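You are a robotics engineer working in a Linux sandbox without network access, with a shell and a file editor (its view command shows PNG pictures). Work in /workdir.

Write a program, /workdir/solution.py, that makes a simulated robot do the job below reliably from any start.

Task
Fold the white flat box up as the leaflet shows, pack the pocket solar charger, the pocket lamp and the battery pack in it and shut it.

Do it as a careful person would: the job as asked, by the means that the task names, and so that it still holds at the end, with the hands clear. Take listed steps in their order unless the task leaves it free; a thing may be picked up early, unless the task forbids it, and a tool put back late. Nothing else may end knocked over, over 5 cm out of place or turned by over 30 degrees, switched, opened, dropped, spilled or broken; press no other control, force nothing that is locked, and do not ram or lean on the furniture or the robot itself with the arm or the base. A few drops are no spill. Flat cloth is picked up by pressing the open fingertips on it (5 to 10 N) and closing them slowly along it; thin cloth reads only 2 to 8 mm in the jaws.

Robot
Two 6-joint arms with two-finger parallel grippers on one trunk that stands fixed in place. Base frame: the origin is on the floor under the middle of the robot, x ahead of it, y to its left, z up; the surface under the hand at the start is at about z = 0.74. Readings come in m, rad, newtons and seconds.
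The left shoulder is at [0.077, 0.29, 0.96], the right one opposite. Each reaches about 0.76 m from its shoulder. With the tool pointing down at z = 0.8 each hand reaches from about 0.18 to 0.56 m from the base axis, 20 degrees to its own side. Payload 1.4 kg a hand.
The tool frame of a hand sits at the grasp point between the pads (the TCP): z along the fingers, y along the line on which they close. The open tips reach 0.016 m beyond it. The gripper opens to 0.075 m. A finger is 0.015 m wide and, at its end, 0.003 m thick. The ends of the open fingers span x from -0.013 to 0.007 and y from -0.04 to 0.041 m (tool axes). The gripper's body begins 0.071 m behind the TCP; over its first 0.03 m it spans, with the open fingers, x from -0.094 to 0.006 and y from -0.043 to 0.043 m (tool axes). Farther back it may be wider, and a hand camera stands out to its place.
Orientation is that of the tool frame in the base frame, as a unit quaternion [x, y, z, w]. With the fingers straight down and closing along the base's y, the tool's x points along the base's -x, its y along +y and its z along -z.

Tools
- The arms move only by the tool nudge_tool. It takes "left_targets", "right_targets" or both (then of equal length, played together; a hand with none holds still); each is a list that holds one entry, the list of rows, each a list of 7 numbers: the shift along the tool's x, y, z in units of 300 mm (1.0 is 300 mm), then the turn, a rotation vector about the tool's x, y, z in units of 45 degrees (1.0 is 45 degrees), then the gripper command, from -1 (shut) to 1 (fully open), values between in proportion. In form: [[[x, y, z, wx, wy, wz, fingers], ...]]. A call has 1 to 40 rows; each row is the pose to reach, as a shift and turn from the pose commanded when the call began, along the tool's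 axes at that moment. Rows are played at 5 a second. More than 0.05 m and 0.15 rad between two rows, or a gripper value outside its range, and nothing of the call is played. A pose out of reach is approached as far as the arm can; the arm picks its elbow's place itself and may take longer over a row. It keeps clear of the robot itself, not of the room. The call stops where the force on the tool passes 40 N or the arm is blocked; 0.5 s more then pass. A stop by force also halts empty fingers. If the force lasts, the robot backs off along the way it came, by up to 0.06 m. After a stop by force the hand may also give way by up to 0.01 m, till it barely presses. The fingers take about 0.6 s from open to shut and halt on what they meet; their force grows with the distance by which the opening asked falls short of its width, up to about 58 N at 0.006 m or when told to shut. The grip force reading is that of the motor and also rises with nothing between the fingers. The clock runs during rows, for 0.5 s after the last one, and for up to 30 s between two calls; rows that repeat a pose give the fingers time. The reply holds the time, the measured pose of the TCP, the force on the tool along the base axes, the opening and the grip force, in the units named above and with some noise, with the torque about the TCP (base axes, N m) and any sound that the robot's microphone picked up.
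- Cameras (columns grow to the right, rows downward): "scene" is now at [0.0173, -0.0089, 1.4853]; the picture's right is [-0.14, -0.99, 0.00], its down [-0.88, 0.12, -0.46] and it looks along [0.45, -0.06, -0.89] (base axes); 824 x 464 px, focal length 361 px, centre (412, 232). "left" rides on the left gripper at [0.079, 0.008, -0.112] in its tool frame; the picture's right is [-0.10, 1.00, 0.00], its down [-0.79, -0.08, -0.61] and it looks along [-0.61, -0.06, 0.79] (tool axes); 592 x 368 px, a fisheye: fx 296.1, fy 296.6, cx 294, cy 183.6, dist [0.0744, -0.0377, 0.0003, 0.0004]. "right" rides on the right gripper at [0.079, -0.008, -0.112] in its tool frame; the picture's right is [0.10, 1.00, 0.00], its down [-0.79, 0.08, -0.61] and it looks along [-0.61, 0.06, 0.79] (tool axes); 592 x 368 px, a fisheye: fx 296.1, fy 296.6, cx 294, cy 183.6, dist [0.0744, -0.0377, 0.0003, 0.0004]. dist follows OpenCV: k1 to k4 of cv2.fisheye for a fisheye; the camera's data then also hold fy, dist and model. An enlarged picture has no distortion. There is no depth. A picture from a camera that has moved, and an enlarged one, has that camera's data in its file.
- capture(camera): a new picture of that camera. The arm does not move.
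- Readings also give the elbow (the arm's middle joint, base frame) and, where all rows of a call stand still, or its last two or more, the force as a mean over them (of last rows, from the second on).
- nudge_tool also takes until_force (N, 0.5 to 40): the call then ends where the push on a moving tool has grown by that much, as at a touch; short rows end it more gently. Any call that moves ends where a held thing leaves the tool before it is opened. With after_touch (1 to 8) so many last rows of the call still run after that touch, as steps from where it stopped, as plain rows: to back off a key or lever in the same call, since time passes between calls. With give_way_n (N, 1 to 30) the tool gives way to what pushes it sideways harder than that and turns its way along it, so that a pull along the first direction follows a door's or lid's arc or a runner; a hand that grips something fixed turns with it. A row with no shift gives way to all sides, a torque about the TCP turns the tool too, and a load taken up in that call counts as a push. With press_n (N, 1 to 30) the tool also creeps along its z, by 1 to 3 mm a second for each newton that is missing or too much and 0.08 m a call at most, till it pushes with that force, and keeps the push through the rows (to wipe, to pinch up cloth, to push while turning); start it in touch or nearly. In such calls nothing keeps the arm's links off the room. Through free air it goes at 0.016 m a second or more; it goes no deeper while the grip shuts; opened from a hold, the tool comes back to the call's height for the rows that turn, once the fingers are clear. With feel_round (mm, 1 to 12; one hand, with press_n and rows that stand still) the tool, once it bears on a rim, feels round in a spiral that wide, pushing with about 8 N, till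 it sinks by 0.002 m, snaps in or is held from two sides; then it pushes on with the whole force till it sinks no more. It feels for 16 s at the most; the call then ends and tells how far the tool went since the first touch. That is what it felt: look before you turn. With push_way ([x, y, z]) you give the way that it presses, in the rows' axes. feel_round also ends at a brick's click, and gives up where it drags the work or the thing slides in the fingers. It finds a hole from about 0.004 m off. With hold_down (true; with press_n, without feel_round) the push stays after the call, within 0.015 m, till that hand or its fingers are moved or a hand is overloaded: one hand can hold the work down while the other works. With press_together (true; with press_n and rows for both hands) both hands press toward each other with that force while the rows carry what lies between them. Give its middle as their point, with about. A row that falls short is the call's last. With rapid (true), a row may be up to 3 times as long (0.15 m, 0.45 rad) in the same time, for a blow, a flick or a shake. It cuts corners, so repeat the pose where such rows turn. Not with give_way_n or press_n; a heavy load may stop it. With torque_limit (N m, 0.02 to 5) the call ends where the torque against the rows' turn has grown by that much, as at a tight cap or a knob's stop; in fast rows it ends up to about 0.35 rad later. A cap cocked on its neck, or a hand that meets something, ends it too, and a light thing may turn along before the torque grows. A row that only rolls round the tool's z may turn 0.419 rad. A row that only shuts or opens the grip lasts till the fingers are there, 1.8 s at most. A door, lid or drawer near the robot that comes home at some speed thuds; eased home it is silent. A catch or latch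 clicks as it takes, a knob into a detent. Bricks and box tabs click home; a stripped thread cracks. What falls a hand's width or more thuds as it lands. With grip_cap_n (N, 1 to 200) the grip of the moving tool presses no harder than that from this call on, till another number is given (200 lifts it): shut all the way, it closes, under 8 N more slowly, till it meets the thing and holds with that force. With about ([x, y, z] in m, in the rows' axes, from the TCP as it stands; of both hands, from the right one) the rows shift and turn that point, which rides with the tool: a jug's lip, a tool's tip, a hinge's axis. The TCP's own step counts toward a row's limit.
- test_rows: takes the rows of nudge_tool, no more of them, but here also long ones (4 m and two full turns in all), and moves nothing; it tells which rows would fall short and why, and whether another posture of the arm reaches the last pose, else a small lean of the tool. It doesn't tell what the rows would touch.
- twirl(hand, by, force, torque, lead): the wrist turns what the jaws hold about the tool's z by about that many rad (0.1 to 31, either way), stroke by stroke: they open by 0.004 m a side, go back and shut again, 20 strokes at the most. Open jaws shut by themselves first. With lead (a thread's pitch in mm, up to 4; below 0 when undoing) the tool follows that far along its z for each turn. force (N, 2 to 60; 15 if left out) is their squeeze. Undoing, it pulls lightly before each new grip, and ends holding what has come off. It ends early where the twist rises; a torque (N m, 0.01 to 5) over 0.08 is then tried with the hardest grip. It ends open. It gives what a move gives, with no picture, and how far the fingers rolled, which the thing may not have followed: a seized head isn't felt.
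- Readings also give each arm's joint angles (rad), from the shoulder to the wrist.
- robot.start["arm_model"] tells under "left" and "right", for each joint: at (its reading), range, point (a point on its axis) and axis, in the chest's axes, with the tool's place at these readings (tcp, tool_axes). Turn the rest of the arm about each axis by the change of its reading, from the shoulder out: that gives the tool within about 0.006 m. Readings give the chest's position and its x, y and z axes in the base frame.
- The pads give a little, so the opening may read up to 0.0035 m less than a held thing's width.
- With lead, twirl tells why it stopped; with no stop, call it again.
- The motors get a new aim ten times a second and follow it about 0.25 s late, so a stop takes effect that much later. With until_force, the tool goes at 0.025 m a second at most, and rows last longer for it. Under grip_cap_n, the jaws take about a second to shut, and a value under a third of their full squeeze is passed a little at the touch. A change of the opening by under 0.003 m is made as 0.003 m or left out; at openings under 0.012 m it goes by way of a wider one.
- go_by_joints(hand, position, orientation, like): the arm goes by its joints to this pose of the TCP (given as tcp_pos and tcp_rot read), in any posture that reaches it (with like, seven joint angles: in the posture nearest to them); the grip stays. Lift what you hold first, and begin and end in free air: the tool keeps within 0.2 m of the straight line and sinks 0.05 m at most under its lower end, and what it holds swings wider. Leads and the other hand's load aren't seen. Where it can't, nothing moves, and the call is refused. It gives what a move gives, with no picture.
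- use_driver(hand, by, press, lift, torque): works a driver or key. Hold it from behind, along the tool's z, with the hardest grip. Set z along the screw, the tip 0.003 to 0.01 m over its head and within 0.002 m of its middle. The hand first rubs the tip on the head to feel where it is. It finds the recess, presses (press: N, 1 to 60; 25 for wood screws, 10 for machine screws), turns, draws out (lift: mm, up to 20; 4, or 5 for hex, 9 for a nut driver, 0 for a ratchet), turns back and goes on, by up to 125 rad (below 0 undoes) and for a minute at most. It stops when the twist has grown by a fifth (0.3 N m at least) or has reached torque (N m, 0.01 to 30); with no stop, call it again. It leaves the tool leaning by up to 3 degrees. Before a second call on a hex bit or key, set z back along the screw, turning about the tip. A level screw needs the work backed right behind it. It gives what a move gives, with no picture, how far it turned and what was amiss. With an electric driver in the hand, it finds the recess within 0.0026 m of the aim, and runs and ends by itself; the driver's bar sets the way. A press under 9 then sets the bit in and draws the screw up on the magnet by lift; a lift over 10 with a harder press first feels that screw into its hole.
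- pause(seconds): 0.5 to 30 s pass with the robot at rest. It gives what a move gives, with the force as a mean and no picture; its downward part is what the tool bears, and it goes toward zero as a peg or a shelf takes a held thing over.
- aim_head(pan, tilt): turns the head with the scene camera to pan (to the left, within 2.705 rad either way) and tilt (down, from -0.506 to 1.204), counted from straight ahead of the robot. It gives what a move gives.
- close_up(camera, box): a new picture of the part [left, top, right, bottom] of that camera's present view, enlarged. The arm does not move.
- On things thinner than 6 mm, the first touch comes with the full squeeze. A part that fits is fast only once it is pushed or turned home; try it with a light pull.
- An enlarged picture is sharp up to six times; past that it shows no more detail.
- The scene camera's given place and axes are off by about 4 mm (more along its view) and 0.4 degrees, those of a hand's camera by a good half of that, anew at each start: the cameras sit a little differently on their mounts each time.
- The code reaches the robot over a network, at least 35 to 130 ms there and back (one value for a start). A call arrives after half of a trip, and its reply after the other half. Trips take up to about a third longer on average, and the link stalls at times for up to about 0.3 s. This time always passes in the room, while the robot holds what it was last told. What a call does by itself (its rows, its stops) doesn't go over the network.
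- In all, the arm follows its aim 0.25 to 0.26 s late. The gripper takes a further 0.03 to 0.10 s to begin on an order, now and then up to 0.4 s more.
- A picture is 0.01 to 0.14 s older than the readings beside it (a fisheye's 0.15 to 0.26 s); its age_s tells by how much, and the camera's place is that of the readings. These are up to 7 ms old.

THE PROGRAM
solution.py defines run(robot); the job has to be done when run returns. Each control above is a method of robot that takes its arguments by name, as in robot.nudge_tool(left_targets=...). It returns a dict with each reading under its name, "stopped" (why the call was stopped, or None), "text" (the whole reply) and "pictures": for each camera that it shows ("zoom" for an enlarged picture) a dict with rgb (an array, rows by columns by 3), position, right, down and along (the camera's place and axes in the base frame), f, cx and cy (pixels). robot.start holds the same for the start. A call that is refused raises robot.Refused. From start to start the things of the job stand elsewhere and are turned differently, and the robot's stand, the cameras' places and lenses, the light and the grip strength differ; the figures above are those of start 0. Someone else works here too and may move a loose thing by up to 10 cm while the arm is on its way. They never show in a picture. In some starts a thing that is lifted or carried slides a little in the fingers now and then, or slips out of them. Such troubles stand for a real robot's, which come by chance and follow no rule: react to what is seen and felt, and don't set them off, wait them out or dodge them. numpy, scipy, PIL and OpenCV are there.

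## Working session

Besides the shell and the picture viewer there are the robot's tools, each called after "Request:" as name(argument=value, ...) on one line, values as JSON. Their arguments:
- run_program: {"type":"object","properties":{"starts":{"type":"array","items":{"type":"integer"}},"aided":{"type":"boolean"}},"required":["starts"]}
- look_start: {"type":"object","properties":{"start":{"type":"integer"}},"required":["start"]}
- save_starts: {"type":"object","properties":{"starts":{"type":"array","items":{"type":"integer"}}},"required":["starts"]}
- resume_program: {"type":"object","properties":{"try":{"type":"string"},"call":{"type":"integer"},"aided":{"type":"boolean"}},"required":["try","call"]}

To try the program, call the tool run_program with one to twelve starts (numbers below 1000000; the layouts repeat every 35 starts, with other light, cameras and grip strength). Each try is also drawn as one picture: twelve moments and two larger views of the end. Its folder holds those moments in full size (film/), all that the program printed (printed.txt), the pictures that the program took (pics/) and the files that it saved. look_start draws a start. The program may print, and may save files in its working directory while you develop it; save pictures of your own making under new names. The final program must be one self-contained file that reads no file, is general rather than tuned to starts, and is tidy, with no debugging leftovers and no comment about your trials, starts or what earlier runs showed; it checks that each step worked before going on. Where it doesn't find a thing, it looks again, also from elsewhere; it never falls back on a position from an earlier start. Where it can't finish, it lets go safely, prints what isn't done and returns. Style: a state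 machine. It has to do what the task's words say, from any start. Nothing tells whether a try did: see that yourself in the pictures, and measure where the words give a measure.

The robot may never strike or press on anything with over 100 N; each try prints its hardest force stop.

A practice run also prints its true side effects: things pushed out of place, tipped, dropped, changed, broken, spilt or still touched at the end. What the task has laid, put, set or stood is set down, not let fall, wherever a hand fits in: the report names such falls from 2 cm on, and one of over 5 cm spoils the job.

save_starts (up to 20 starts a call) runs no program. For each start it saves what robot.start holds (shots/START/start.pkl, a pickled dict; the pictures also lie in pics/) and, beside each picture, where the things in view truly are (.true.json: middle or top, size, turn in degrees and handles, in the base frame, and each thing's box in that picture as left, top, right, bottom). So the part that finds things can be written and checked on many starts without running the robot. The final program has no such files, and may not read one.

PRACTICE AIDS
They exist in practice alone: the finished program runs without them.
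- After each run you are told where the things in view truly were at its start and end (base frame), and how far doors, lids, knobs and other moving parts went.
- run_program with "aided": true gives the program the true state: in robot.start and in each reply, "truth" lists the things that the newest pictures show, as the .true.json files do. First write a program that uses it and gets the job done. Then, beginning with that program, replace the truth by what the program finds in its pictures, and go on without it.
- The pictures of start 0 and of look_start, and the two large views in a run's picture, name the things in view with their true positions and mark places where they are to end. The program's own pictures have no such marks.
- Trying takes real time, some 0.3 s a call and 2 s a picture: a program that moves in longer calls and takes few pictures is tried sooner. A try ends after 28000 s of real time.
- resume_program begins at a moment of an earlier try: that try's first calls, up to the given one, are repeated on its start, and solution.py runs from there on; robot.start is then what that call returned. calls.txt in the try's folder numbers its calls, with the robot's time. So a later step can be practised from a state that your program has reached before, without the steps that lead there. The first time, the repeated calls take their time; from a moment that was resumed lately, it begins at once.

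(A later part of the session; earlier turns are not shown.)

Request:
run_program(starts=[235,236,237,238,239,240,241,244,249,253,254,255], aided=true)

```text
start 235: the program ran to its end; ended at 1025 s after 500 calls; force stops 0; side effects: none; picture: runs/186_start235/film.png
truly, at the start (base frame, m): white flat box middle [0.461, -0.026, 0.741], turned -77.0 degrees; pocket solar charger middle [0.323, 0.177, 0.748], turned -72.0 degrees; white flat box inside top [0.463, -0.025, 0.743], turned -77.0 degrees; pocket lamp middle [0.46, 0.186, 0.749], turned 22.0 degrees; battery pack middle [0.573, 0.176, 0.749], turned 82.0 degrees; white flat box inner wall middle [0.333, -0.054, 0.741], turned to -0.0 degrees (shut 90.0, open 0.0); white flat box wall top middle [0.358, -0.048, 0.741], turned to -0.0 degrees (shut 90.0, open 0.0); white flat box front wall middle [0.384, -0.043, 0.741], turned to -0.0 degrees (shut 90.0, open 0.0); white flat box left front ear middle [0.355, 0.073, 0.741], turned to -0.0 degrees (shut 90.0, open 0.0); white flat box right front ear middle [0.407, -0.16, 0.741], turned to -0.0 degrees (shut 90.0, open 0.0); white flat box left side middle [0.435, 0.091, 0.741], turned to 0.0 degrees (shut 90.0, open 0.0); white flat box left back ear middle [0.512, 0.107, 0.741], turned to 0.0 degrees (shut 90.0, open 0.0); white flat box right side middle [0.487, -0.142, 0.741], turned to 0.0 degrees (shut 90.0, open 0.0); white flat box left lid wing middle [0.59, 0.114, 0.741], turned to 0.0 degrees (shut 90.0, open 0.0); white flat box back wall middle [0.538, -0.008, 0.741], turned to -0.0 degrees (shut 90.0, open 0.0); white flat box right back ear middle [0.564, -0.125, 0.741], turned to 0.0 degrees (shut 90.0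, open 0.0)
truly, at the end (base frame, m): white flat box middle [0.367, -0.029, 0.741], turned -158.0 degrees; white flat box inside top [0.368, -0.031, 0.743], turned -158.0 degrees; battery pack middle [0.423, -0.016, 0.752], turned 22.0 degrees; red plug middle [0.327, -0.682, 0.746], turned 0.0 degrees; yellow plug middle [0.387, -0.677, 0.746], turned 0.0 degrees; white plug middle [0.447, -0.697, 0.746], turned 0.0 degrees; blue plug middle [0.417, -0.742, 0.746], turned 0.0 degrees; white flat box right back ear middle [0.321, -0.105, 0.764], turned to 89.8 degrees (shut 90.0, open 0.0); box leaflet middle [0.654, -0.384, 0.873], turned -93.0 degrees; white flat box right lid wing middle [0.283, -0.068, 0.77], turned to 87.5 degrees (shut 90.0, open 0.0); white flat box right side middle [0.277, -0.065, 0.764], turned to 89.2 degrees (shut 90.0, open 0.0)
truly, parts that move: white flat box inner wall turns from 90 (shut) to 0 (open) degrees: -0 at the start, -0 to 108.6 on the way, 89.6 at the end; white flat box wall top turns from 90 (shut) to 0 (open) degrees: -0 at the start, -0 to 98.5 on the way, 89.5 at the end; white flat box front wall turns from 90 (shut) to 0 (open) degrees: -0 at the start, -0.5 to 91.1 on the way, 89.3 at the end; white flat box left front ear turns from 90 (shut) to 0 (open) degrees: -0 at the start, -24 to 152 on the way, 89.6 at the end; white flat box right front ear turns from 90 (shut) to 0 (open) degrees: -0 at the start, -22.9 to 151.1 on the way, 89.6 at the end; white flat box left side turns from 90 (shut) to 0 (open) degrees: 0 at the start, -0.1 to 144.7 on the way, 89.2 at the end; white flat box left back ear turns from 90 (shut) to 0 (open) degrees: 0 at the start, -23.9 to 150.5 on the way, 89 at the end; white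 flat box right side turns from 90 (shut) to 0 (open) degrees: 0 at the start, 0 to 144.4 on the way, 89.2 at the end
Hl(409,-20,2) #81 While in 'haul': the left jaws read 35.7 mm.
Hl(390,-32,2) rs/r17 [rs84 rfe-9 rbe-7] ls/l9 [ls84 lfe-9 lbe-9] Hr(406,-70,30) le/l14 [lfe87 lbe89] Sl0:s(320,240) Hr(386,-128,-81) re/r4 [rfe87 rbe89] li/l6 [fw88 wt93/88 iw93] f/r13 #296 While in 'fold': the right jaws read 0.0 mm.
[fl2] f/r14 [fl80] Hr(322,-48,-30) rw/r14 [rw55] lw/l18 [lw54] sc/l10 l/l20 bp/l20 Hr(386,-25,-62) l/r6 [bw84 lid58 fl75] l/r6 [bw90 lid92 fl88] wh/r20 [bw90 lid92 fl88] The box is folded, packed and shut.
t1025

start 236: the program ran to its end; ended at 997 s after 495 calls; force stops 0; side effects: none; picture: runs/186_start236/film.png
truly, at the start (base frame, m): white flat box middle [0.38, -0.092, 0.741], turned -71.0 degrees; pocket solar charger middle [0.353, 0.136, 0.748], turned -73.0 degrees; white flat box inside top [0.381, -0.091, 0.743], turned -71.0 degrees; pocket lamp middle [0.343, 0.226, 0.749], turned 103.0 degrees; battery pack middle [0.487, 0.159, 0.749], turned -62.0 degrees; white flat box left back ear middle [0.414, 0.046, 0.741], turned to 0.0 degrees (shut 90.0, open 0.0); white flat box left side middle [0.34, 0.021, 0.741], turned to 0.0 degrees (shut 90.0, open 0.0); white flat box inner wall middle [0.256, -0.135, 0.741], turned to -0.0 degrees (shut 90.0, open 0.0); white flat box wall top middle [0.28, -0.127, 0.741], turned to -0.0 degrees (shut 90.0, open 0.0); white flat box front wall middle [0.305, -0.118, 0.741], turned to -0.0 degrees (shut 90.0, open 0.0); white flat box left lid wing middle [0.491, 0.062, 0.741], turned to 0.0 degrees (shut 90.0, open 0.0); white flat box left front ear middle [0.263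, -0.007, 0.741], turned to -0.0 degrees (shut 90.0, open 0.0); white flat box right front ear middle [0.342, -0.231, 0.741], turned to -0.0 degrees (shut 90.0, open 0.0); white flat box right side middle [0.419, -0.204, 0.741], turned to 0.0 degrees (shut 90.0, open 0.0); white flat box back wall middle [0.454, -0.066, 0.741], turned to -0.0 degrees (shut 90.0, open 0.0); white flat box lid middle [0.524, -0.041, 0.741], turned to -0.0 degrees (shut 90.0, open 0.0)
truly, at the end (base frame, m): white flat box middle [0.379, -0.049, 0.741], turned -17.0 degrees; white flat box inside top [0.379, -0.048, 0.743], turned -17.0 degrees; pocket lamp middle [0.378, -0.04, 0.752], turned 163.0 degrees; box leaflet middle [0.631, -0.452, 0.873], turned -86.0 degrees; white plug middle [0.447, -0.747, 0.746], turned 0.0 degrees; white flat box wall top middle [0.363, -0.1, 0.787], turned to 90.1 degrees (shut 90.0, open 0.0); white flat box front wall middle [0.362, -0.104, 0.764], turned to 89.3 degrees (shut 90.0, open 0.0); white flat box inner wall middle [0.364, -0.097, 0.764], turned to 89.0 degrees (shut 90.0, open 0.0); white flat box lid flap middle [0.365, -0.092, 0.768], turned to 86.8 degrees (shut 90.0, open 0.0); white flat box left front ear middle [0.298, -0.08, 0.764], turned to 89.6 degrees (shut 90.0, open 0.0)
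truly, parts that move: white flat box left back ear turns from 90 (shut) to 0 (open) degrees: 0 at the start, -24.3 to 151.8 on the way, 89.3 at the end; white flat box left side turns from 90 (shut) to 0 (open) degrees: 0 at the start, -0.8 to 144.9 on the way, 89.2 at the end; white flat box inner wall turns from 90 (shut) to 0 (open) degrees: -0 at the start, -0 to 108.6 on the way, 89 at the end; white flat box wall top turns from 90 (shut) to 0 (open) degrees: -0 at the start, -0 to 98.5 on the way, 90.1 at the end; white flat box front wall turns from 90 (shut) to 0 (open) degrees: -0 at the start, -0 to 91.1 on the way, 89.3 at the end; white flat box left lid wing turns from 90 (shut) to 0 (open) degrees: 0 at the start, 0 to 107.6 on the way, 87.5 at the end; white flat box left front ear turns from 90 (shut) to 0 (open) degrees: -0 at the start, -24.3 to 152.4 on the way, 89.6 at the end; white flat box right front ear turns from 90 (shut) to 0 (open) degrees: -0 at the start, -23.9 to 152.2 on the way, 89.6 at the end
Hl(353,-80,9) rs/r11 [rs85 rfe-8 rbe-8] Sr15:s(300,-420) Hl(388,-40,-29) ls/l9 [ls82 lfe-9 lbe-8] re/r2 [rfe88 rbe88] Sr42:b(440,-440) Hl(418,-39,59) le/l11 [lfe89 lbe88] li/r8 [fw89 wt92 iw93/89] f/l17 [fl80] Sl0:l(280,100) lw/l18 [lw55] Hr(403,-164,119) rw/l16 [rw54] sc/r20 l/r20 bp/r20 Hr(375,-48,70) l/l6 [bw84 lid58 fl75] l/l6 [bw90 lid92 fl88] wh/r20 [bw90 lid92 fl88] The box is folded, packed and shut.
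t997

start 237: the program ran to its end; ended at 1096 s after 535 calls; force stops 0; side effects: none; picture: runs/186_start237/film.png
truly, at the start (base frame, m): white flat box middle [0.454, -0.091, 0.741], turned -95.0 degrees; pocket solar charger middle [0.341, 0.11, 0.748], turned -2.0 degrees; white flat box inside top [0.456, -0.091, 0.743], turned -95.0 degrees; pocket lamp middle [0.433, 0.169, 0.749], turned -133.0 degrees; battery pack middle [0.623, 0.157, 0.749], turned -117.0 degrees; white flat box inner wall middle [0.324, -0.08, 0.741], turned to -0.0 degrees (shut 90.0, open 0.0); white flat box wall top middle [0.349, -0.082, 0.741], turned to -0.0 degrees (shut 90.0, open 0.0); white flat box front wall middle [0.375, -0.084, 0.741], turned to -0.0 degrees (shut 90.0, open 0.0); white flat box right front ear middle [0.363, -0.203, 0.741], turned to -0.0 degrees (shut 90.0, open 0.0); white flat box left front ear middle [0.383, 0.034, 0.741], turned to -0.0 degrees (shut 90.0, open 0.0); white flat box right side middle [0.444, -0.21, 0.741], turned to 0.0 degrees (shut 90.0, open 0.0); white flat box left side middle [0.464, 0.028, 0.741], turned to 0.0 degrees (shut 90.0, open 0.0); white flat box back wall middle [0.533, -0.098, 0.741], turned to -0.0 degrees (shut 90.0, open 0.0); white flat box right back ear middle [0.523, -0.216, 0.741], turned to 0.0 degrees (shut 90.0, open 0.0); white flat box left back ear middle [0.543, 0.021, 0.741], turned to 0.0 degrees (shut 90.0, open 0.0); white flat box lid middle [0.607, -0.104, 0.741], turned to -0.0 degrees (shut 90.0, open 0.0)
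truly, at the end (base frame, m): white flat box middle [0.374, -0.074, 0.741], turned -35.0 degrees; white flat box inside top [0.375, -0.072, 0.743], turned -35.0 degrees; battery pack middle [0.337, -0.036, 0.752], turned 146.0 degrees; yellow plug middle [0.387, -0.727, 0.746], turned 0.0 degrees; white flat box wall top middle [0.343, -0.118, 0.787], turned to 89.2 degrees (shut 90.0, open 0.0); white flat box front wall middle [0.341, -0.12, 0.764], turned to 89.3 degrees (shut 90.0, open 0.0); box leaflet middle [0.655, -0.45, 0.873], turned -81.0 degrees; white flat box lid flap middle [0.348, -0.111, 0.762], turned to 85.6 degrees (shut 90.0, open 0.0); white flat box right side middle [0.453, -0.129, 0.764], turned to 89.6 degrees (shut 90.0, open 0.0); white flat box left front ear middle [0.288, -0.078, 0.764], turned to 89.6 degrees (shut 90.0, open 0.0); white flat box right lid wing middle [0.452, -0.124, 0.767], turned to 87.6 degrees (shut 90.0, open 0.0); white flat box lid middle [0.377, -0.069, 0.783], turned to 94.3 degrees (shut 90.0, open 0.0)
truly, parts that move: white flat box inner wall turns from 90 (shut) to 0 (open) degrees: -0 at the start, -0 to 109.6 on the way, 89.9 at the end; white flat box wall top turns from 90 (shut) to 0 (open) degrees: -0 at the start, -0 to 98.3 on the way, 89.2 at the end; white flat box front wall turns from 90 (shut) to 0 (open) degrees: -0 at the start, -0.5 to 90.7 on the way, 89.3 at the end; white flat box right front ear turns from 90 (shut) to 0 (open) degrees: -0 at the start, -33 to 151.8 on the way, 89.6 at the end; white flat box left front ear turns from 90 (shut) to 0 (open) degrees: -0 at the start, -28.3 to 151.6 on the way, 89.6 at the end; white flat box right side turns from 90 (shut) to 0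 (open) degrees: 0 at the start, -0.2 to 147.9 on the way, 89.6 at the end; white flat box left side turns from 90 (shut) to 0 (open) degrees: 0 at the start, -0.3 to 146.8 on the way, 89.8 at the end; white flat box back wall turns from 90 (shut) to 0 (open) degrees: -0 at the start, -4.3 to 90.6 on the way, 89.2 at the end
Hl(346,-108,5) rs/r5 [rs84 rfe-16 rbe-13] Sl0:s(300,200) Hl(407,-46,-12) #132 While in 'haul': the left jaws read 35.3 mm.
Hl(410,-52,-14) ls/l9 [ls86 lfe-12 lbe-12] Hr(421,-72,33) le/l15 [lfe88 lbe88] Sl15:l(520,200) Hl(418,6,-57) re/r13 [rfe88 rbe88] li/l8 [fw89 wt93/87 iw91] rw/r15 [rw54] Hr(325,-62,45) f/l19 [fl79] Sl0:s(420,200) lw/l9 [lw55] sc/l9 l/l20 bp/l20 Hr(376,-66,53) l/l6 [bw84 lid58 fl75] l/l6 [bw90 lid92 fl88] wh/r20 [bw90 lid92 fl88] The box is folded, packed and shut.
t1096

start 238: the program ran to its end; ended at 1078 s after 513 calls; force stops 0; side effects: none; picture: runs/186_start238/film.png
truly, at the start (base frame, m): white flat box middle [0.378, -0.088, 0.741], turned -90.0 degrees; pocket solar charger middle [0.356, 0.105, 0.748], turned 56.0 degrees; white flat box inside top [0.38, -0.088, 0.743], turned -90.0 degrees; pocket lamp middle [0.453, 0.107, 0.749], turned -126.0 degrees; battery pack middle [0.548, 0.113, 0.749], turned -26.0 degrees; white flat box front wall middle [0.299, -0.088, 0.741], turned to -0.0 degrees (shut 90.0, open 0.0); white flat box wall top middle [0.273, -0.088, 0.741], turned to -0.0 degrees (shut 90.0, open 0.0); white flat box inner wall middle [0.248, -0.088, 0.741], turned to -0.0 degrees (shut 90.0, open 0.0); white flat box right front ear middle [0.297, -0.207, 0.741], turned to -0.0 degrees (shut 90.0, open 0.0); white flat box right side middle [0.378,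 -0.207, 0.741], turned to 0.0 degrees (shut 90.0, open 0.0); white flat box left front ear middle [0.297, 0.031, 0.741], turned to -0.0 degrees (shut 90.0, open 0.0); white flat box back wall middle [0.458, -0.088, 0.741], turned to -0.0 degrees (shut 90.0, open 0.0); white flat box left side middle [0.378, 0.031, 0.741], turned to 0.0 degrees (shut 90.0, open 0.0); white flat box right back ear middle [0.457, -0.207, 0.741], turned to 0.0 degrees (shut 90.0, open 0.0); white flat box left back ear middle [0.457, 0.031, 0.741], turned to 0.0 degrees (shut 90.0, open 0.0); white flat box lid middle [0.532, -0.088, 0.741], turned to -0.0 degrees (shut 90.0, open 0.0)
truly, at the end (base frame, m): white flat box middle [0.363, 0.046, 0.741], turned -156.0 degrees; pocket solar charger middle [0.318, 0.019, 0.751], turned 25.0 degrees; white flat box inside top [0.364, 0.045, 0.743], turned -156.0 degrees; pocket lamp middle [0.368, 0.045, 0.752], turned -156.0 degrees; battery pack middle [0.417, 0.066, 0.752], turned 24.0 degrees; red plug middle [0.277, -0.782, 0.746], turned 0.0 degrees; box leaflet middle [0.644, -0.478, 0.873], turned -90.0 degrees; white flat box wall top middle [0.341, 0.095, 0.787], turned to 87.4 degrees (shut 90.0, open 0.0); white flat box front wall middle [0.34, 0.098, 0.764], turned to 89.3 degrees (shut 90.0, open 0.0); white flat box inner wall middle [0.343, 0.092, 0.765], turned to 91.7 degrees (shut 90.0, open 0.0); white flat box lid flap middle [0.344, 0.088, 0.765], turned to 85.5 degrees (shut 90.0, open 0.0); green plug middle [0.307, -0.847, 0.746], turned 0.0 degrees; white flat box right front ear middle [0.279, 0.067, 0.764], turned to 89.6 degrees (shut 90.0, open 0.0)
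truly, parts that move: white flat box front wall turns from 90 (shut) to 0 (open) degrees: -0 at the start, -0.6 to 90.7 on the way, 89.3 at the end; white flat box wall top turns from 90 (shut) to 0 (open) degrees: -0 at the start, -0 to 98.6 on the way, 87.4 at the end; white flat box inner wall turns from 90 (shut) to 0 (open) degrees: -0 at the start, -0 to 110.1 on the way, 91.7 at the end; white flat box right front ear turns from 90 (shut) to 0 (open) degrees: -0 at the start, -27.6 to 152.1 on the way, 89.6 at the end; white flat box right side turns from 90 (shut) to 0 (open) degrees: 0 at the start, 0 to 146 on the way, 89.5 at the end; white flat box left front ear turns from 90 (shut) to 0 (open) degrees: -0 at the start, -23.1 to 151.7 on the way, 89.6 at the end; white flat box back wall turns from 90 (shut) to 0 (open) degrees: -0 at the start, -5.3 to 90.6 on the way, 87.6 at the end; white flat box left side turns from 90 (shut) to 0 (open) degrees: 0 at the start, -1.4 to 144.4 on the way, 89.5 at the end
rs/r14 [rs84 rfe-12 rbe-11] Sr0:s(360,-440) Hl(393,-82,-18) #120 While in 'haul': the left jaws read 35.4 mm.
Hl(393,-68,-19) Sl0:l(300,160) ls/l2 [ls83 lfe-8 lbe-8] Hl(408,-50,-52) re/r13 [rfe88 rbe89] Sr42:b(460,-440) Hr(428,-10,58) le/l9 [lfe88 lbe88] li/r8 [fw84/89 wt63/91 iw89] lw/l16 [lw54] f/l13 [fl78] Hl(368,52,-64) rw/r5 [rw55] sc/r20 l/l20 bp/r10 l/r6 [bw84 lid58 fl75/69] l/r6 [bw90 lid92 fl88] wh/l20 [bw90 lid92 fl88] The box is folded, packed and shut.
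t1078

start 239: the program ran to its end; ended at 1046 s after 493 calls; force stops 0; side effects: none; picture: runs/186_start239/film.png
truly, at the start (base frame, m): white flat box middle [0.327, -0.193, 0.741], turned -60.0 degrees; pocket solar charger middle [0.265, 0.101, 0.748], turned -3.0 degrees; white flat box inside top [0.328, -0.192, 0.743], turned -60.0 degrees; pocket lamp middle [0.365, 0.084, 0.749], turned 12.0 degrees; battery pack middle [0.449, 0.046, 0.749], turned -144.0 degrees; white flat box left back ear middle [0.334, -0.051, 0.741], turned to 0.0 degrees (shut 90.0, open 0.0); white flat box left lid wing middle [0.406, -0.021, 0.741], turned to 0.0 degrees (shut 90.0, open 0.0); white flat box left side middle [0.266, -0.091, 0.741], turned to 0.0 degrees (shut 90.0, open 0.0); white flat box front wall middle [0.258, -0.233, 0.741], turned to -0.0 degrees (shut 90.0, open 0.0); white flat box wall top middle [0.236, -0.247, 0.741], turned to -0.0 degrees (shut 90.0, open 0.0); white flat box left front ear middle [0.196, -0.132, 0.741], turned to -0.0 degrees (shut 90.0, open 0.0); white flat box back wall middle [0.395, -0.153, 0.741], turned to -0.0 degrees (shut 90.0, open 0.0); white flat box inner wall middle [0.214, -0.259, 0.741], turned to -0.0 degrees (shut 90.0, open 0.0); white flat box lid middle [0.459, -0.116, 0.741], turned to -0.0 degrees (shut 90.0, open 0.0); white flat box right side middle [0.387, -0.296, 0.741], turned to 0.0 degrees (shut 90.0, open 0.0); white flat box lid flap middle [0.519, -0.08, 0.741], turned to 0.0 degrees (shut 90.0, open 0.0)
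truly, at the end (base frame, m): white flat box middle [0.406, -0.128, 0.741], turned -169.0 degrees; pocket solar charger middle [0.359, -0.146, 0.751], turned 12.0 degrees; white flat box inside top [0.406, -0.129, 0.743], turned -169.0 degrees; pocket lamp middle [0.412, -0.131, 0.752], turned -167.0 degrees; white flat box right back ear middle [0.346, -0.194, 0.764], turned to 89.4 degrees (shut 90.0, open 0.0); white flat box right lid wing middle [0.316, -0.151, 0.77], turned to 87.4 degrees (shut 90.0, open 0.0); white flat box right side middle [0.311, -0.147, 0.764], turned to 89.1 degrees (shut 90.0, open 0.0); white flat box back wall middle [0.417, -0.184, 0.764], turned to 87.2 degrees (shut 90.0, open 0.0); white flat box lid middle [0.407, -0.135, 0.787], turned to 92.7 degrees (shut 90.0, open 0.0); box leaflet middle [0.638, -0.53, 0.873], turned -89.0 degrees; red plug middle [0.277, -0.832, 0.746], turned 0.0 degrees; yellow plug middle [0.337, -0.827, 0.746], turned 0.0 degrees; white flat box left back ear middle [0.486, -0.166, 0.764], turned to 89.4 degrees (shut 90.0, open 0.0); white flat box right front ear middle [0.328, -0.089, 0.764], turned to 89.6 degrees (shut 90.0, open 0.0); white flat box wall top middle [0.395, -0.075, 0.787], turned to 87.8 degrees (shut 90.0, open 0.0); white flat box lid flap middle [0.397, -0.083, 0.768], turned to 86.8 degrees (shut 90.0, open 0.0)
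truly, parts that move: white flat box left back ear turns from 90 (shut) to 0 (open) degrees: 0 at the start, -30.9 to 152.2 on the way, 89.4 at the end; white flat box left lid wing turns from 90 (shut) to 0 (open) degrees: 0 at the start, 0 to 106.4 on the way, 87.4 at the end; white flat box left side turns from 90 (shut) to 0 (open) degrees: 0 at the start, -0.3 to 147.4 on the way, 89.1 at the end; white flat box front wall turns from 90 (shut) to 0 (open) degrees: -0 at the start, -0 to 90.7 on the way, 89.3 at the end; white flat box wall top turns from 90 (shut) to 0 (open) degrees: -0 at the start, -0 to 98.6 on the way, 87.8 at the end; white flat box left front ear turns from 90 (shut) to 0 (open) degrees: -0 at the start, -30.9 to 152.2 on the way, 89.6 at the end; white flat box back wall turns from 90 (shut) to 0 (open) degrees: -0 at the start, -3.8 to 90.5 on the way, 87.2 at the end; white flat box inner wall turns from 90 (shut) to 0 (open) degrees: -0 at the start, -0 to 108.4 on the way, 91.3 at the end
Sr15:b(460,-440) Hr(366,-155,10) rs/r12 [rs85 rfe-10 rbe-10] Sr15:l(280,-420) Hr(420,-64,-38) ls/l10 [ls86 lfe-12 lbe-14] re/r13 [rfe87 rbe89] Sr0:s(360,-440) Hr(433,-23,60) le/l11 [lfe88 lbe89] li/r8 [fw88 wt94/90 iw90] lw/l19 [lw56] f/l12 [fl81] Hr(408,-128,-71) rw/r8 [rw55] sc/r20 l/r20 bp/r20 l/r4 [bw84 lid58 fl75] l/r6 [bw90 lid92 fl88] wh/r20 [bw90 lid92 fl88] The box is folded, packed and shut.
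t1045

start 240: the program ran to its end; ended at 1012 s after 491 calls; force stops 1, the hardest at 40 N; side effects: none; picture: runs/186_start240/film.png
truly, at the start (base frame, m): white flat box middle [0.478, -0.007, 0.741], turned -99.0 degrees; pocket solar charger middle [0.261, 0.216, 0.748], turned -33.0 degrees; white flat box inside top [0.48, -0.007, 0.743], turned -99.0 degrees; pocket lamp middle [0.37, 0.226, 0.749], turned 22.0 degrees; battery pack middle [0.621, 0.169, 0.749], turned 28.0 degrees; white flat box right front ear middle [0.379, -0.112, 0.741], turned to -0.0 degrees (shut 90.0, open 0.0); white flat box inner wall middle [0.349, 0.013, 0.741], turned to -0.0 degrees (shut 90.0, open 0.0); white flat box wall top middle [0.374, 0.009, 0.741], turned to -0.0 degrees (shut 90.0, open 0.0); white flat box front wall middle [0.4, 0.005, 0.741], turned to -0.0 degrees (shut 90.0, open 0.0); white flat box right side middle [0.46, -0.125, 0.741], turned to 0.0 degrees (shut 90.0, open 0.0); white flat box left front ear middle [0.415, 0.123, 0.741], turned to -0.0 degrees (shut 90.0, open 0.0); white flat box left side middle [0.496, 0.111, 0.741], turned to 0.0 degrees (shut 90.0, open 0.0); white flat box right back ear middle [0.538, -0.136, 0.741], turned to 0.0 degrees (shut 90.0, open 0.0); white flat box back wall middle [0.556, -0.019, 0.741], turned to -0.0 degrees (shut 90.0, open 0.0); white flat box left back ear middle [0.574, 0.099, 0.741], turned to 0.0 degrees (shut 90.0, open 0.0); white flat box right lid wing middle [0.616, -0.137, 0.741], turned to 0.0 degrees (shut 90.0, open 0.0)
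truly, at the end (base frame, m): white flat box middle [0.399, 0.07, 0.741], turned -170.0 degrees; white flat box inside top [0.399, 0.069, 0.743], turned -170.0 degrees; battery pack middle [0.457, 0.073, 0.752], turned 9.0 degrees; red plug middle [0.277, -0.682, 0.746], turned 0.0 degrees; yellow plug middle [0.337, -0.677, 0.746], turned 0.0 degrees; white plug middle [0.397, -0.697, 0.746], turned 0.0 degrees; green plug middle [0.307, -0.747, 0.746], turned 0.0 degrees; box leaflet middle [0.606, -0.397, 0.873], turned -90.0 degrees; white flat box wall top middle [0.39, 0.123, 0.786], turned to 91.2 degrees (shut 90.0, open 0.0); white flat box front wall middle [0.389, 0.126, 0.764], turned to 89.3 degrees (shut 90.0, open 0.0); white flat box inner wall middle [0.39, 0.119, 0.764], turned to 87.9 degrees (shut 90.0, open 0.0); white flat box lid flap middle [0.391, 0.115, 0.767], turned to 85.8 degrees (shut 90.0, open 0.0)
truly, parts that move: white flat box right front ear turns from 90 (shut) to 0 (open) degrees: -0 at the start, -22.9 to 152 on the way, 89.6 at the end; white flat box inner wall turns from 90 (shut) to 0 (open) degrees: -0 at the start, -0 to 108.7 on the way, 87.9 at the end; white flat box wall top turns from 90 (shut) to 0 (open) degrees: -0 at the start, -0 to 98.6 on the way, 91.2 at the end; white flat box front wall turns from 90 (shut) to 0 (open) degrees: -0 at the start, -0.3 to 90.8 on the way, 89.3 at the end; white flat box right side turns from 90 (shut) to 0 (open) degrees: 0 at the start, 0 to 144.3 on the way, 89.3 at the end; white flat box left front ear turns from 90 (shut) to 0 (open) degrees: -0 at the start, -27.9 to 152 on the way, 89.6 at the end; white flat box left side turns from 90 (shut) to 0 (open) degrees: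 0 at the start, 0 to 146.7 on the way, 89.3 at the end; white flat box right back ear turns from 90 (shut) to 0 (open) degrees: 0 at the start, -22.8 to 151.6 on the way, 89.6 at the end
Sl42:b(620,240) ls/l8 [ls84 lfe-12 lbe-11] Hl(390,10,-1) rs/r10 [rs84 rfe-9 rbe-8] Hr(407,-49,30) le/l10 [lfe89 lbe88] Sl0:l(500,240) Hl(406,50,-40) re/r15 [rfe88 rbe88] Hl(428,-73,61) li/r5 [fw86 wt95/90 iw93/89] lw/l18 [lw55] f/l17 [fl79] Hl(389,72,-69) rw/r5 [rw53] sc/l20 l/l20 bp/l20 Hl(396,68,-77) l/r6 [bw84 lid58 fl75] l/r6 [bw90 lid92 fl88] wh/l20 [bw90 lid92 fl88] The box is folded, packed and shut.
t1012

start 241: the program ran to its end; ended at 1005 s after 498 calls; force stops 0; side effects: none; picture: runs/186_start241/film.png
truly, at the start (base frame, m): white flat box middle [0.516, -0.081, 0.741], turned 162.0 degrees; pocket solar charger middle [0.372, 0.1, 0.748], turned -75.0 degrees; white flat box inside top [0.515, -0.082, 0.743], turned 162.0 degrees; pocket lamp middle [0.474, 0.181, 0.749], turned 87.0 degrees; battery pack middle [0.528, 0.109, 0.749], turned 53.0 degrees; white flat box right back ear middle [0.378, -0.118, 0.741], turned to 0.0 degrees (shut 90.0, open 0.0); white flat box right lid wing middle [0.364, -0.195, 0.741], turned to 0.0 degrees (shut 90.0, open 0.0); white flat box right side middle [0.403, -0.043, 0.741], turned to 0.0 degrees (shut 90.0, open 0.0); white flat box back wall middle [0.491, -0.156, 0.741], turned to -0.0 degrees (shut 90.0, open 0.0); white flat box lid middle [0.467, -0.226, 0.741], turned to -0.0 degrees (shut 90.0, open 0.0); white flat box right front ear middle [0.429, 0.034, 0.741], turned to -0.0 degrees (shut 90.0, open 0.0); white flat box lid flap middle [0.445, -0.292, 0.741], turned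 to 0.0 degrees (shut 90.0, open 0.0); white flat box front wall middle [0.541, -0.006, 0.741], turned to -0.0 degrees (shut 90.0, open 0.0); white flat box wall top middle [0.549, 0.019, 0.741], turned to -0.0 degrees (shut 90.0, open 0.0); white flat box left lid wing middle [0.569, -0.263, 0.741], turned to 0.0 degrees (shut 90.0, open 0.0); white flat box inner wall middle [0.557, 0.043, 0.741], turned to -0.0 degrees (shut 90.0, open 0.0)
truly, at the end (base frame, m): white flat box middle [0.412, -0.098, 0.741], turned -24.0 degrees; white flat box inside top [0.412, -0.097, 0.743], turned -24.0 degrees; pocket lamp middle [0.411, -0.091, 0.752], turned -23.0 degrees; white flat box wall top middle [0.39, -0.147, 0.787], turned to 90.4 degrees (shut 90.0, open 0.0); white flat box front wall middle [0.389, -0.15, 0.764], turned to 89.3 degrees (shut 90.0, open 0.0); white flat box inner wall middle [0.392, -0.144, 0.764], turned to 88.6 degrees (shut 90.0, open 0.0); white flat box left front ear middle [0.328, -0.12, 0.764], turned to 89.6 degrees (shut 90.0, open 0.0); white flat box lid flap middle [0.393, -0.14, 0.766], turned to 86.5 degrees (shut 90.0, open 0.0); white flat box lid middle [0.414, -0.092, 0.785], turned to 93.2 degrees (shut 90.0, open 0.0); white flat box left side middle [0.323, -0.059, 0.764], turned to 89.4 degrees (shut 90.0, open 0.0); white flat box left lid wing middle [0.328, -0.057, 0.769], turned to 87.5 degrees (shut 90.0, open 0.0); white flat box right side middle [0.5, -0.137, 0.764], turned to 89.3 degrees (shut 90.0, open 0.0); white flat box right lid wing middle [0.498, -0.131, 0.769], turned to 87.5 degrees (shut 90.0, open 0.0)
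truly, parts that move: white flat box right back ear turns from 90 (shut) to 0 (open) degrees: 0 at the start, -24 to 151.9 on the way, 89 at the end; white flat box right lid wing turns from 90 (shut) to 0 (open) degrees: 0 at the start, 0 to 105.2 on the way, 87.5 at the end; white flat box right side turns from 90 (shut) to 0 (open) degrees: 0 at the start, -1 to 144.8 on the way, 89.3 at the end; white flat box back wall turns from 90 (shut) to 0 (open) degrees: -0 at the start, -4.4 to 90.6 on the way, 88 at the end; white flat box lid turns from 90 (shut) to 0 (open) degrees: -0 at the start, -4 to 93.2 on the way, 93.2 at the end; white flat box right front ear turns from 90 (shut) to 0 (open) degrees: -0 at the start, -24 to 151.8 on the way, 89.6 at the end; white flat box lid flap turns from 90 (shut) to 0 (open) degrees: 0 at the start, 0 to 138.6 on the way, 86.5 at the end; white flat box front wall turns from 90 (shut) to 0 (open) degrees: -0 at the start, -0 to 91.4 on the way, 89.3 at the end
Hr(472,-192,152) rs/l11 [rs82 rfe-10 rbe-9] ls/r13 [ls84 lfe-7 lbe-8] Hr(420,-145,-146) re/l11 [rfe90 rbe87] Sr15:s(360,-440) Hr(404,-88,123) le/r12 [lfe89 lbe86] li/r4 [fw90 wt63/90 iw71/89] Sl30:l(600,140) rw/l20 [rw55] Sl42:b(360,-280) Hr(410,-108,67) lw/l16 [lw54] f/l20 [fl79] sc/r20 #380 While in 'pack': the solar charger seems to have been moved.
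sc/r20 l/l8 bp/r20 l/l6 [bw84 lid58 fl75] l/l6 [bw90 lid92 fl88] wh/r20 [bw90 lid92 fl88] The box is folded, packed and shut.
t1004

start 244: the program ran to its end; ended at 1026 s after 493 calls; force stops 0; side effects: none; picture: runs/186_start244/film.png
truly, at the start (base frame, m): white flat box middle [0.374, -0.075, 0.741], turned -60.0 degrees; pocket solar charger middle [0.293, 0.124, 0.748], turned 122.0 degrees; white flat box inside top [0.375, -0.074, 0.743], turned -60.0 degrees; pocket lamp middle [0.492, 0.178, 0.749], turned -12.0 degrees; battery pack middle [0.589, 0.162, 0.749], turned 105.0 degrees; white flat box front wall middle [0.305, -0.115, 0.741], turned to -0.0 degrees (shut 90.0, open 0.0); white flat box wall top middle [0.283, -0.128, 0.741], turned to -0.0 degrees (shut 90.0, open 0.0); white flat box inner wall middle [0.261, -0.141, 0.741], turned to -0.0 degrees (shut 90.0, open 0.0); white flat box left front ear middle [0.243, -0.014, 0.741], turned to -0.0 degrees (shut 90.0, open 0.0); white flat box right front ear middle [0.363, -0.219, 0.741], turned to -0.0 degrees (shut 90.0, open 0.0); white flat box left side middle [0.314, 0.028, 0.741], turned to 0.0 degrees (shut 90.0, open 0.0); white flat box right side middle [0.434, -0.178, 0.741], turned to 0.0 degrees (shut 90.0, open 0.0); white flat box back wall middle [0.442, -0.035, 0.741], turned to -0.0 degrees (shut 90.0, open 0.0); white flat box left back ear middle [0.382, 0.067, 0.741], turned to 0.0 degrees (shut 90.0, open 0.0); white flat box right back ear middle [0.502, -0.138, 0.741], turned to 0.0 degrees (shut 90.0, open 0.0); white flat box left lid wing middle [0.454, 0.097, 0.741], turned to 0.0 degrees (shut 90.0, open 0.0)
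truly, at the end (base frame, m): white flat box middle [0.424, 0.009, 0.741], turned -172.0 degrees; white flat box inside top [0.424, 0.007, 0.743], turned -172.0 degrees; battery pack middle [0.483, 0.012, 0.752], turned 6.0 degrees; red plug middle [0.277, -0.732, 0.746], turned 0.0 degrees; yellow plug middle [0.337, -0.727, 0.746], turned 0.0 degrees; green plug middle [0.307, -0.797, 0.746], turned 0.0 degrees; box leaflet middle [0.63, -0.493, 0.873], turned -88.0 degrees; blue plug middle [0.367, -0.792, 0.746], turned 0.0 degrees
truly, parts that move: white flat box front wall turns from 90 (shut) to 0 (open) degrees: -0 at the start, -0 to 90.7 on the way, 89.3 at the end; white flat box wall top turns from 90 (shut) to 0 (open) degrees: -0 at the start, -0 to 98.5 on the way, 92 at the end; white flat box inner wall turns from 90 (shut) to 0 (open) degrees: -0 at the start, -0 to 99.6 on the way, 87.1 at the end; white flat box left front ear turns from 90 (shut) to 0 (open) degrees: -0 at the start, -37.3 to 152 on the way, 89.6 at the end; white flat box right front ear turns from 90 (shut) to 0 (open) degrees: -0 at the start, -30.8 to 151.8 on the way, 89.6 at the end; white flat box left side turns from 90 (shut) to 0 (open) degrees: 0 at the start, -0.1 to 149 on the way, 89.4 at the end; white flat box right side turns from 90 (shut) to 0 (open) degrees: 0 at the start, -0.3 to 147.4 on the way, 89.6 at the end; white flat box back wall turns from 90 (shut) to 0 (open) degrees: -0 at the start, -5.1 to 90.6 on the way, 87.8 at the end
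Hl(410,-71,-20) #79 While in 'haul': the left jaws read 35.0 mm.
Hr(432,-58,-21) rs/r13 [rs85 rfe-14 rbe-13] ls/l7 [ls86 lfe-16 lbe-16] Hl(443,-34,-41) re/r10 [rfe88 rbe88] Hl(423,-114,40) le/l11 [lfe88 lbe89] Hr(405,-134,61) li/r8 [fw89 wt96 iw18/86] lw/l13 [lw54] Sl30:b(400,200) f/l20 [fl79] Hr(420,10,-72) rw/r10 [rw54] sc/l10 l/l20 bp/l20 Hr(421,11,-79) l/r6 [bw84 lid58 fl75] l/r6 [bw90 lid92 fl88] wh/l20 [bw90 lid92 fl88] The box is folded, packed and shut.
t1026

start 249: the program ran to its end; ended at 1052 s after 531 calls; force stops 0; side effects: none; picture: runs/186_start249/film.png
truly, at the start (base frame, m): white flat box middle [0.452, -0.299, 0.741], turned 149.0 degrees; pocket solar charger middle [0.345, 0.033, 0.748], turned -172.0 degrees; white flat box inside top [0.451, -0.301, 0.743], turned 149.0 degrees; pocket lamp middle [0.5, -0.009, 0.749], turned -72.0 degrees; battery pack middle [0.69, -0.032, 0.749], turned 150.0 degrees; white flat box right back ear middle [0.31, -0.306, 0.741], turned to 0.0 degrees (shut 90.0, open 0.0); white flat box right side middle [0.35, -0.239, 0.741], turned to 0.0 degrees (shut 90.0, open 0.0); white flat box right lid wing middle [0.28, -0.378, 0.741], turned to 0.0 degrees (shut 90.0, open 0.0); white flat box right front ear middle [0.391, -0.168, 0.741], turned to -0.0 degrees (shut 90.0, open 0.0); white flat box back wall middle [0.412, -0.368, 0.741], turned to -0.0 degrees (shut 90.0, open 0.0); white flat box lid middle [0.374, -0.431, 0.741], turned to -0.0 degrees (shut 90.0, open 0.0); white flat box front wall middle [0.493, -0.231, 0.741], turned to -0.0 degrees (shut 90.0, open 0.0); white flat box lid flap middle [0.338, -0.491, 0.741], turned to 0.0 degrees (shut 90.0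, open 0.0); white flat box wall top middle [0.506, -0.209, 0.741], turned to -0.0 degrees (shut 90.0, open 0.0); white flat box inner wall middle [0.519, -0.187, 0.741], turned to -0.0 degrees (shut 90.0, open 0.0); white flat box left back ear middle [0.514, -0.428, 0.741], turned to 0.0 degrees (shut 90.0, open 0.0)
truly, at the end (base frame, m): white flat box middle [0.422, -0.112, 0.741], turned -24.0 degrees; pocket solar charger middle [0.471, -0.125, 0.751], turned 156.0 degrees; white flat box inside top [0.423, -0.111, 0.743], turned -24.0 degrees; pocket lamp middle [0.417, -0.111, 0.752], turned -24.0 degrees; white flat box wall top middle [0.401, -0.161, 0.787], turned to 87.1 degrees (shut 90.0, open 0.0); white flat box front wall middle [0.399, -0.164, 0.764], turned to 89.4 degrees (shut 90.0, open 0.0); white flat box inner wall middle [0.402, -0.158, 0.765], turned to 92.0 degrees (shut 90.0, open 0.0); white flat box left front ear middle [0.338, -0.134, 0.764], turned to 89.6 degrees (shut 90.0, open 0.0); white flat box right front ear middle [0.463, -0.188, 0.764], turned to 89.6 degrees (shut 90.0, open 0.0); white flat box lid flap middle [0.404, -0.154, 0.762], turned to 85.4 degrees (shut 90.0, open 0.0); white flat box lid middle [0.424, -0.107, 0.783], turned to 94.5 degrees (shut 90.0, open 0.0); white flat box left side middle [0.334, -0.074, 0.764], turned to 89.8 degrees (shut 90.0, open 0.0); white flat box right side middle [0.51, -0.151, 0.764], turned to 90.0 degrees (shut 90.0, open 0.0); white flat box left lid wing middle [0.339, -0.071, 0.767], turned to 87.6 degrees (shut 90.0, open 0.0); white flat box right lid wing middle [0.509, -0.145, 0.767], turned to 87.6 degrees (shut 90.0, open 0.0)
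truly, parts that move: white flat box right back ear turns from 90 (shut) to 0 (open) degrees: 0 at the start, -23.5 to 152.3 on the way, 90 at the end; white flat box right side turns from 90 (shut) to 0 (open) degrees: 0 at the start, -0.9 to 144.6 on the way, 90 at the end; white flat box right lid wing turns from 90 (shut) to 0 (open) degrees: 0 at the start, 0 to 105.7 on the way, 87.6 at the end; white flat box right front ear turns from 90 (shut) to 0 (open) degrees: -0 at the start, -23.5 to 152.3 on the way, 89.6 at the end; white flat box back wall turns from 90 (shut) to 0 (open) degrees: -0 at the start, -5.8 to 90.6 on the way, 89 at the end; white flat box lid turns from 90 (shut) to 0 (open) degrees: -0 at the start, -4 to 94.5 on the way, 94.5 at the end; white flat box front wall turns from 90 (shut) to 0 (open) degrees: -0 at the start, -0 to 91.4 on the way, 89.4 at the end; white flat box lid flap turns from 90 (shut) to 0 (open) degrees: 0 at the start, 0 to 139 on the way, 85.4 at the end
Sr53:b(560,-540) #85 While in 'shift': the battery pack has slipped from the fingers.
Hr(436,-244,-161) ls/r11 [ls81 lfe0 lbe0] Hr(427,-248,146) Sr15:l(440,-540) Sr0:s(340,-500) Hl(409,-130,138) rs/l19 [rs84 rfe-9 rbe-9] le/r9 [lfe88 lbe87] Hr(422,-69,-70) re/r8 [rfe89 rbe88] li/l7 [fw90 wt93 iw93/89] rw/r8 [rw55] f/r14 [fl79] Hr(414,-119,62) lw/l13 [lw54] sc/r20 #413 While in 'pack': the solar charger has slipped from the fingers.
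sc/r17 l/r20 bp/r20 l/l6 [bw90 lid69 fl73] l/l6 [bw90 lid92 fl88] wh/r20 [bw90 lid92 fl88] The box is folded, packed and shut.
t1052

start 253: the program ran to its end; ended at 1557 s after 720 calls; force stops 0; side effects: none; picture: runs/186_start253/film.png
truly, at the start (base frame, m): white flat box middle [0.376, -0.032, 0.741], turned -157.0 degrees; pocket solar charger middle [0.495, 0.146, 0.748], turned 69.0 degrees; white flat box inside top [0.376, -0.033, 0.743], turned -157.0 degrees; pocket lamp middle [0.345, 0.189, 0.749], turned 14.0 degrees; battery pack middle [0.622, 0.161, 0.749], turned -71.0 degrees; white flat box right back ear middle [0.298, -0.151, 0.741], turned to 0.0 degrees (shut 90.0, open 0.0); white flat box right side middle [0.266, -0.079, 0.741], turned to 0.0 degrees (shut 90.0, open 0.0); white flat box back wall middle [0.407, -0.105, 0.741], turned to -0.0 degrees (shut 90.0, open 0.0); white flat box right lid wing middle [0.338, -0.218, 0.741], turned to 0.0 degrees (shut 90.0, open 0.0); white flat box inner wall middle [0.324, 0.088, 0.741], turned to -0.0 degrees (shut 90.0, open 0.0); white flat box right front ear middle [0.234, -0.004, 0.741], turned to -0.0 degrees (shut 90.0, open 0.0); white flat box lid middle [0.437, -0.173, 0.741], turned to -0.0 degrees (shut 90.0, open 0.0); white flat box front wall middle [0.344, 0.041, 0.741], turned to -0.0 degrees (shut 90.0, open 0.0); white flat box wall top middle [0.334, 0.065, 0.741], turned to -0.0 degrees (shut 90.0, open 0.0); white flat box left front ear middle [0.453, 0.09, 0.741], turned to -0.0 degrees (shut 90.0, open 0.0); white flat box lid flap middle [0.464, -0.237, 0.741], turned to 0.0 degrees (shut 90.0, open 0.0)
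truly, at the end (base frame, m): white flat box middle [0.393, 0.102, 0.741], turned -170.0 degrees; pocket solar charger middle [0.341, 0.1, 0.751], turned 11.0 degrees; white flat box inside top [0.393, 0.1, 0.743], turned -170.0 degrees; pocket lamp middle [0.402, 0.099, 0.752], turned -168.0 degrees; battery pack middle [0.452, 0.109, 0.752], turned -169.0 degrees; red plug middle [0.277, -0.732, 0.746], turned 0.0 degrees; white flat box wall top middle [0.383, 0.155, 0.787], turned to 88.6 degrees (shut 90.0, open 0.0); white flat box front wall middle [0.383, 0.158, 0.764], turned to 89.4 degrees (shut 90.0, open 0.0); white flat box inner wall middle [0.384, 0.151, 0.765], turned to 90.5 degrees (shut 90.0, open 0.0); green plug middle [0.307, -0.797, 0.746], turned 0.0 degrees; box leaflet middle [0.642, -0.437, 0.873], turned -90.0 degrees; white flat box right side middle [0.298, 0.086, 0.764], turned to 91.7 degrees (shut 90.0, open 0.0); white flat box lid flap middle [0.4, 0.062, 0.88], turned to 62.8 degrees (shut 90.0, open 0.0); white flat box right lid wing middle [0.301, 0.026, 0.826], turned to 44.7 degrees (shut 90.0, open 0.0)
truly, parts that move: white flat box right back ear turns from 90 (shut) to 0 (open) degrees: 0 at the start, -22.3 to 151.1 on the way, 88.2 at the end; white flat box right side turns from 90 (shut) to 0 (open) degrees: 0 at the start, -0.2 to 144.1 on the way, 91.7 at the end; white flat box back wall turns from 90 (shut) to 0 (open) degrees: -0 at the start, -4.3 to 90.6 on the way, 51.9 at the end; white flat box right lid wing turns from 90 (shut) to 0 (open) degrees: 0 at the start, 0 to 100 on the way, 44.7 at the end; white flat box inner wall turns from 90 (shut) to 0 (open) degrees: -0 at the start, -0 to 95.3 on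 the way, 90.5 at the end; white flat box right front ear turns from 90 (shut) to 0 (open) degrees: -0 at the start, -22.3 to 152.1 on the way, 89.6 at the end; white flat box lid turns from 90 (shut) to 0 (open) degrees: -0 at the start, -3 to 89 on the way, 52.9 at the end; white flat box front wall turns from 90 (shut) to 0 (open) degrees: -0 at the start, -0 to 91.2 on the way, 89.4 at the end
Sl42:b(620,200) Hr(457,-68,174) #93 While in 'haul': the right jaws read 35.2 mm.
Hr(438,-68,173) #105 While in 'haul': the right jaws read 35.2 mm.
Sl15:s(520,200) Sr30:l(280,-420) Hr(404,-6,-5) #149 While in 'haul': the right jaws read 35.2 mm.
Hr(410,-2,-14) #162 While in 'haul': the right jaws read 35.5 mm.
Hr(420,-18,-13) #175 While in 'haul': the right jaws read 35.2 mm.
Hr(420,-18,-13) rs/r14 [rs82 rfe-9 rbe-7] ls/l16 [ls85 lfe-8 lbe-9] Hl(414,24,-31) re/r11 [rfe86 rbe90] Hr(414,-100,59) le/l5 [lfe87 lbe90] li/r7 [fw87 wt97/91 iw91] lw/l15 [lw41] f/l12 [fl78] Hl(380,104,-64) rw/r9 [rw53] sc/l20 l/r13 bp/l20 l/r6 [bw51 lid36 fl74/78] l/r6 [bw51 lid36/41 fl74/78] l/r6 #615 While in 'inspect': the box is not to be seen.
#630 While in 'inspect': the box is not to be seen.
#645 While in 'inspect': the box is not to be seen.
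#660 While in 'inspect': the box is not to be seen.
#675 While in 'inspect': the box is not to be seen.
#690 While in 'inspect': the box is not to be seen.
#705 While in 'inspect': the box is not to be seen.
#720 While in 'inspect': the box is not to be seen.
Not done: shut the lid; press the front wall home.
t1551

start 254: the program ran to its end; ended at 1033 s after 499 calls; force stops 2, the hardest at 40 N; side effects: none; picture: runs/186_start254/film.png
truly, at the start (base frame, m): white flat box middle [0.536, -0.249, 0.741], turned 138.0 degrees; pocket solar charger middle [0.377, -0.073, 0.748], turned 75.0 degrees; white flat box inside top [0.535, -0.25, 0.743], turned 138.0 degrees; pocket lamp middle [0.569, 0.028, 0.749], turned 121.0 degrees; battery pack middle [0.676, 0.02, 0.749], turned 105.0 degrees; white flat box right back ear middle [0.395, -0.227, 0.741], turned to 0.0 degrees (shut 90.0, open 0.0); white flat box right lid wing middle [0.351, -0.292, 0.741], turned to 0.0 degrees (shut 90.0, open 0.0); white flat box right side middle [0.448, -0.169, 0.741], turned to 0.0 degrees (shut 90.0, open 0.0); white flat box right front ear middle [0.503, -0.108, 0.741], turned to -0.0 degrees (shut 90.0, open 0.0); white flat box back wall middle [0.483, -0.308, 0.741], turned to -0.0 degrees (shut 90.0, open 0.0); white flat box lid middle [0.433, -0.362, 0.741], turned to -0.0 degrees (shut 90.0, open 0.0); white flat box lid flap middle [0.386, -0.414, 0.741], turned to 0.0 degrees (shut 90.0, open 0.0); white flat box front wall middle [0.589, -0.19, 0.741], turned to -0.0 degrees (shut 90.0, open 0.0); white flat box wall top middle [0.607, -0.171, 0.741], turned to -0.0 degrees (shut 90.0, open 0.0); white flat box inner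 wall middle [0.624, -0.152, 0.741], turned to -0.0 degrees (shut 90.0, open 0.0); white flat box left lid wing middle [0.511, -0.437, 0.741], turned to 0.0 degrees (shut 90.0, open 0.0)
truly, at the end (base frame, m): white flat box middle [0.432, -0.13, 0.741], turned -13.0 degrees; pocket solar charger middle [0.484, -0.139, 0.751], turned 168.0 degrees; white flat box inside top [0.432, -0.128, 0.743], turned -13.0 degrees; pocket lamp middle [0.427, -0.132, 0.752], turned 167.0 degrees; battery pack middle [0.378, -0.115, 0.752], turned 166.0 degrees; white flat box left front ear middle [0.353, -0.166, 0.764], turned to 89.6 degrees (shut 90.0, open 0.0); white flat box wall top middle [0.42, -0.182, 0.786], turned to 90.9 degrees (shut 90.0, open 0.0); white flat box front wall middle [0.419, -0.185, 0.764], turned to 89.3 degrees (shut 90.0, open 0.0); white flat box inner wall middle [0.42, -0.178, 0.764], turned to 88.2 degrees (shut 90.0, open 0.0); white flat box lid flap middle [0.421, -0.174, 0.765], turned to 85.6 degrees (shut 90.0, open 0.0); white flat box right front ear middle [0.486, -0.197, 0.764], turned to 89.6 degrees (shut 90.0, open 0.0); white flat box left side middle [0.338, -0.108, 0.764], turned to 89.5 degrees (shut 90.0, open 0.0); white flat box left lid wing middle [0.343, -0.104, 0.769], turned to 87.5 degrees (shut 90.0, open 0.0); white flat box lid middle [0.433, -0.123, 0.785], turned to 94.0 degrees (shut 90.0, open 0.0)
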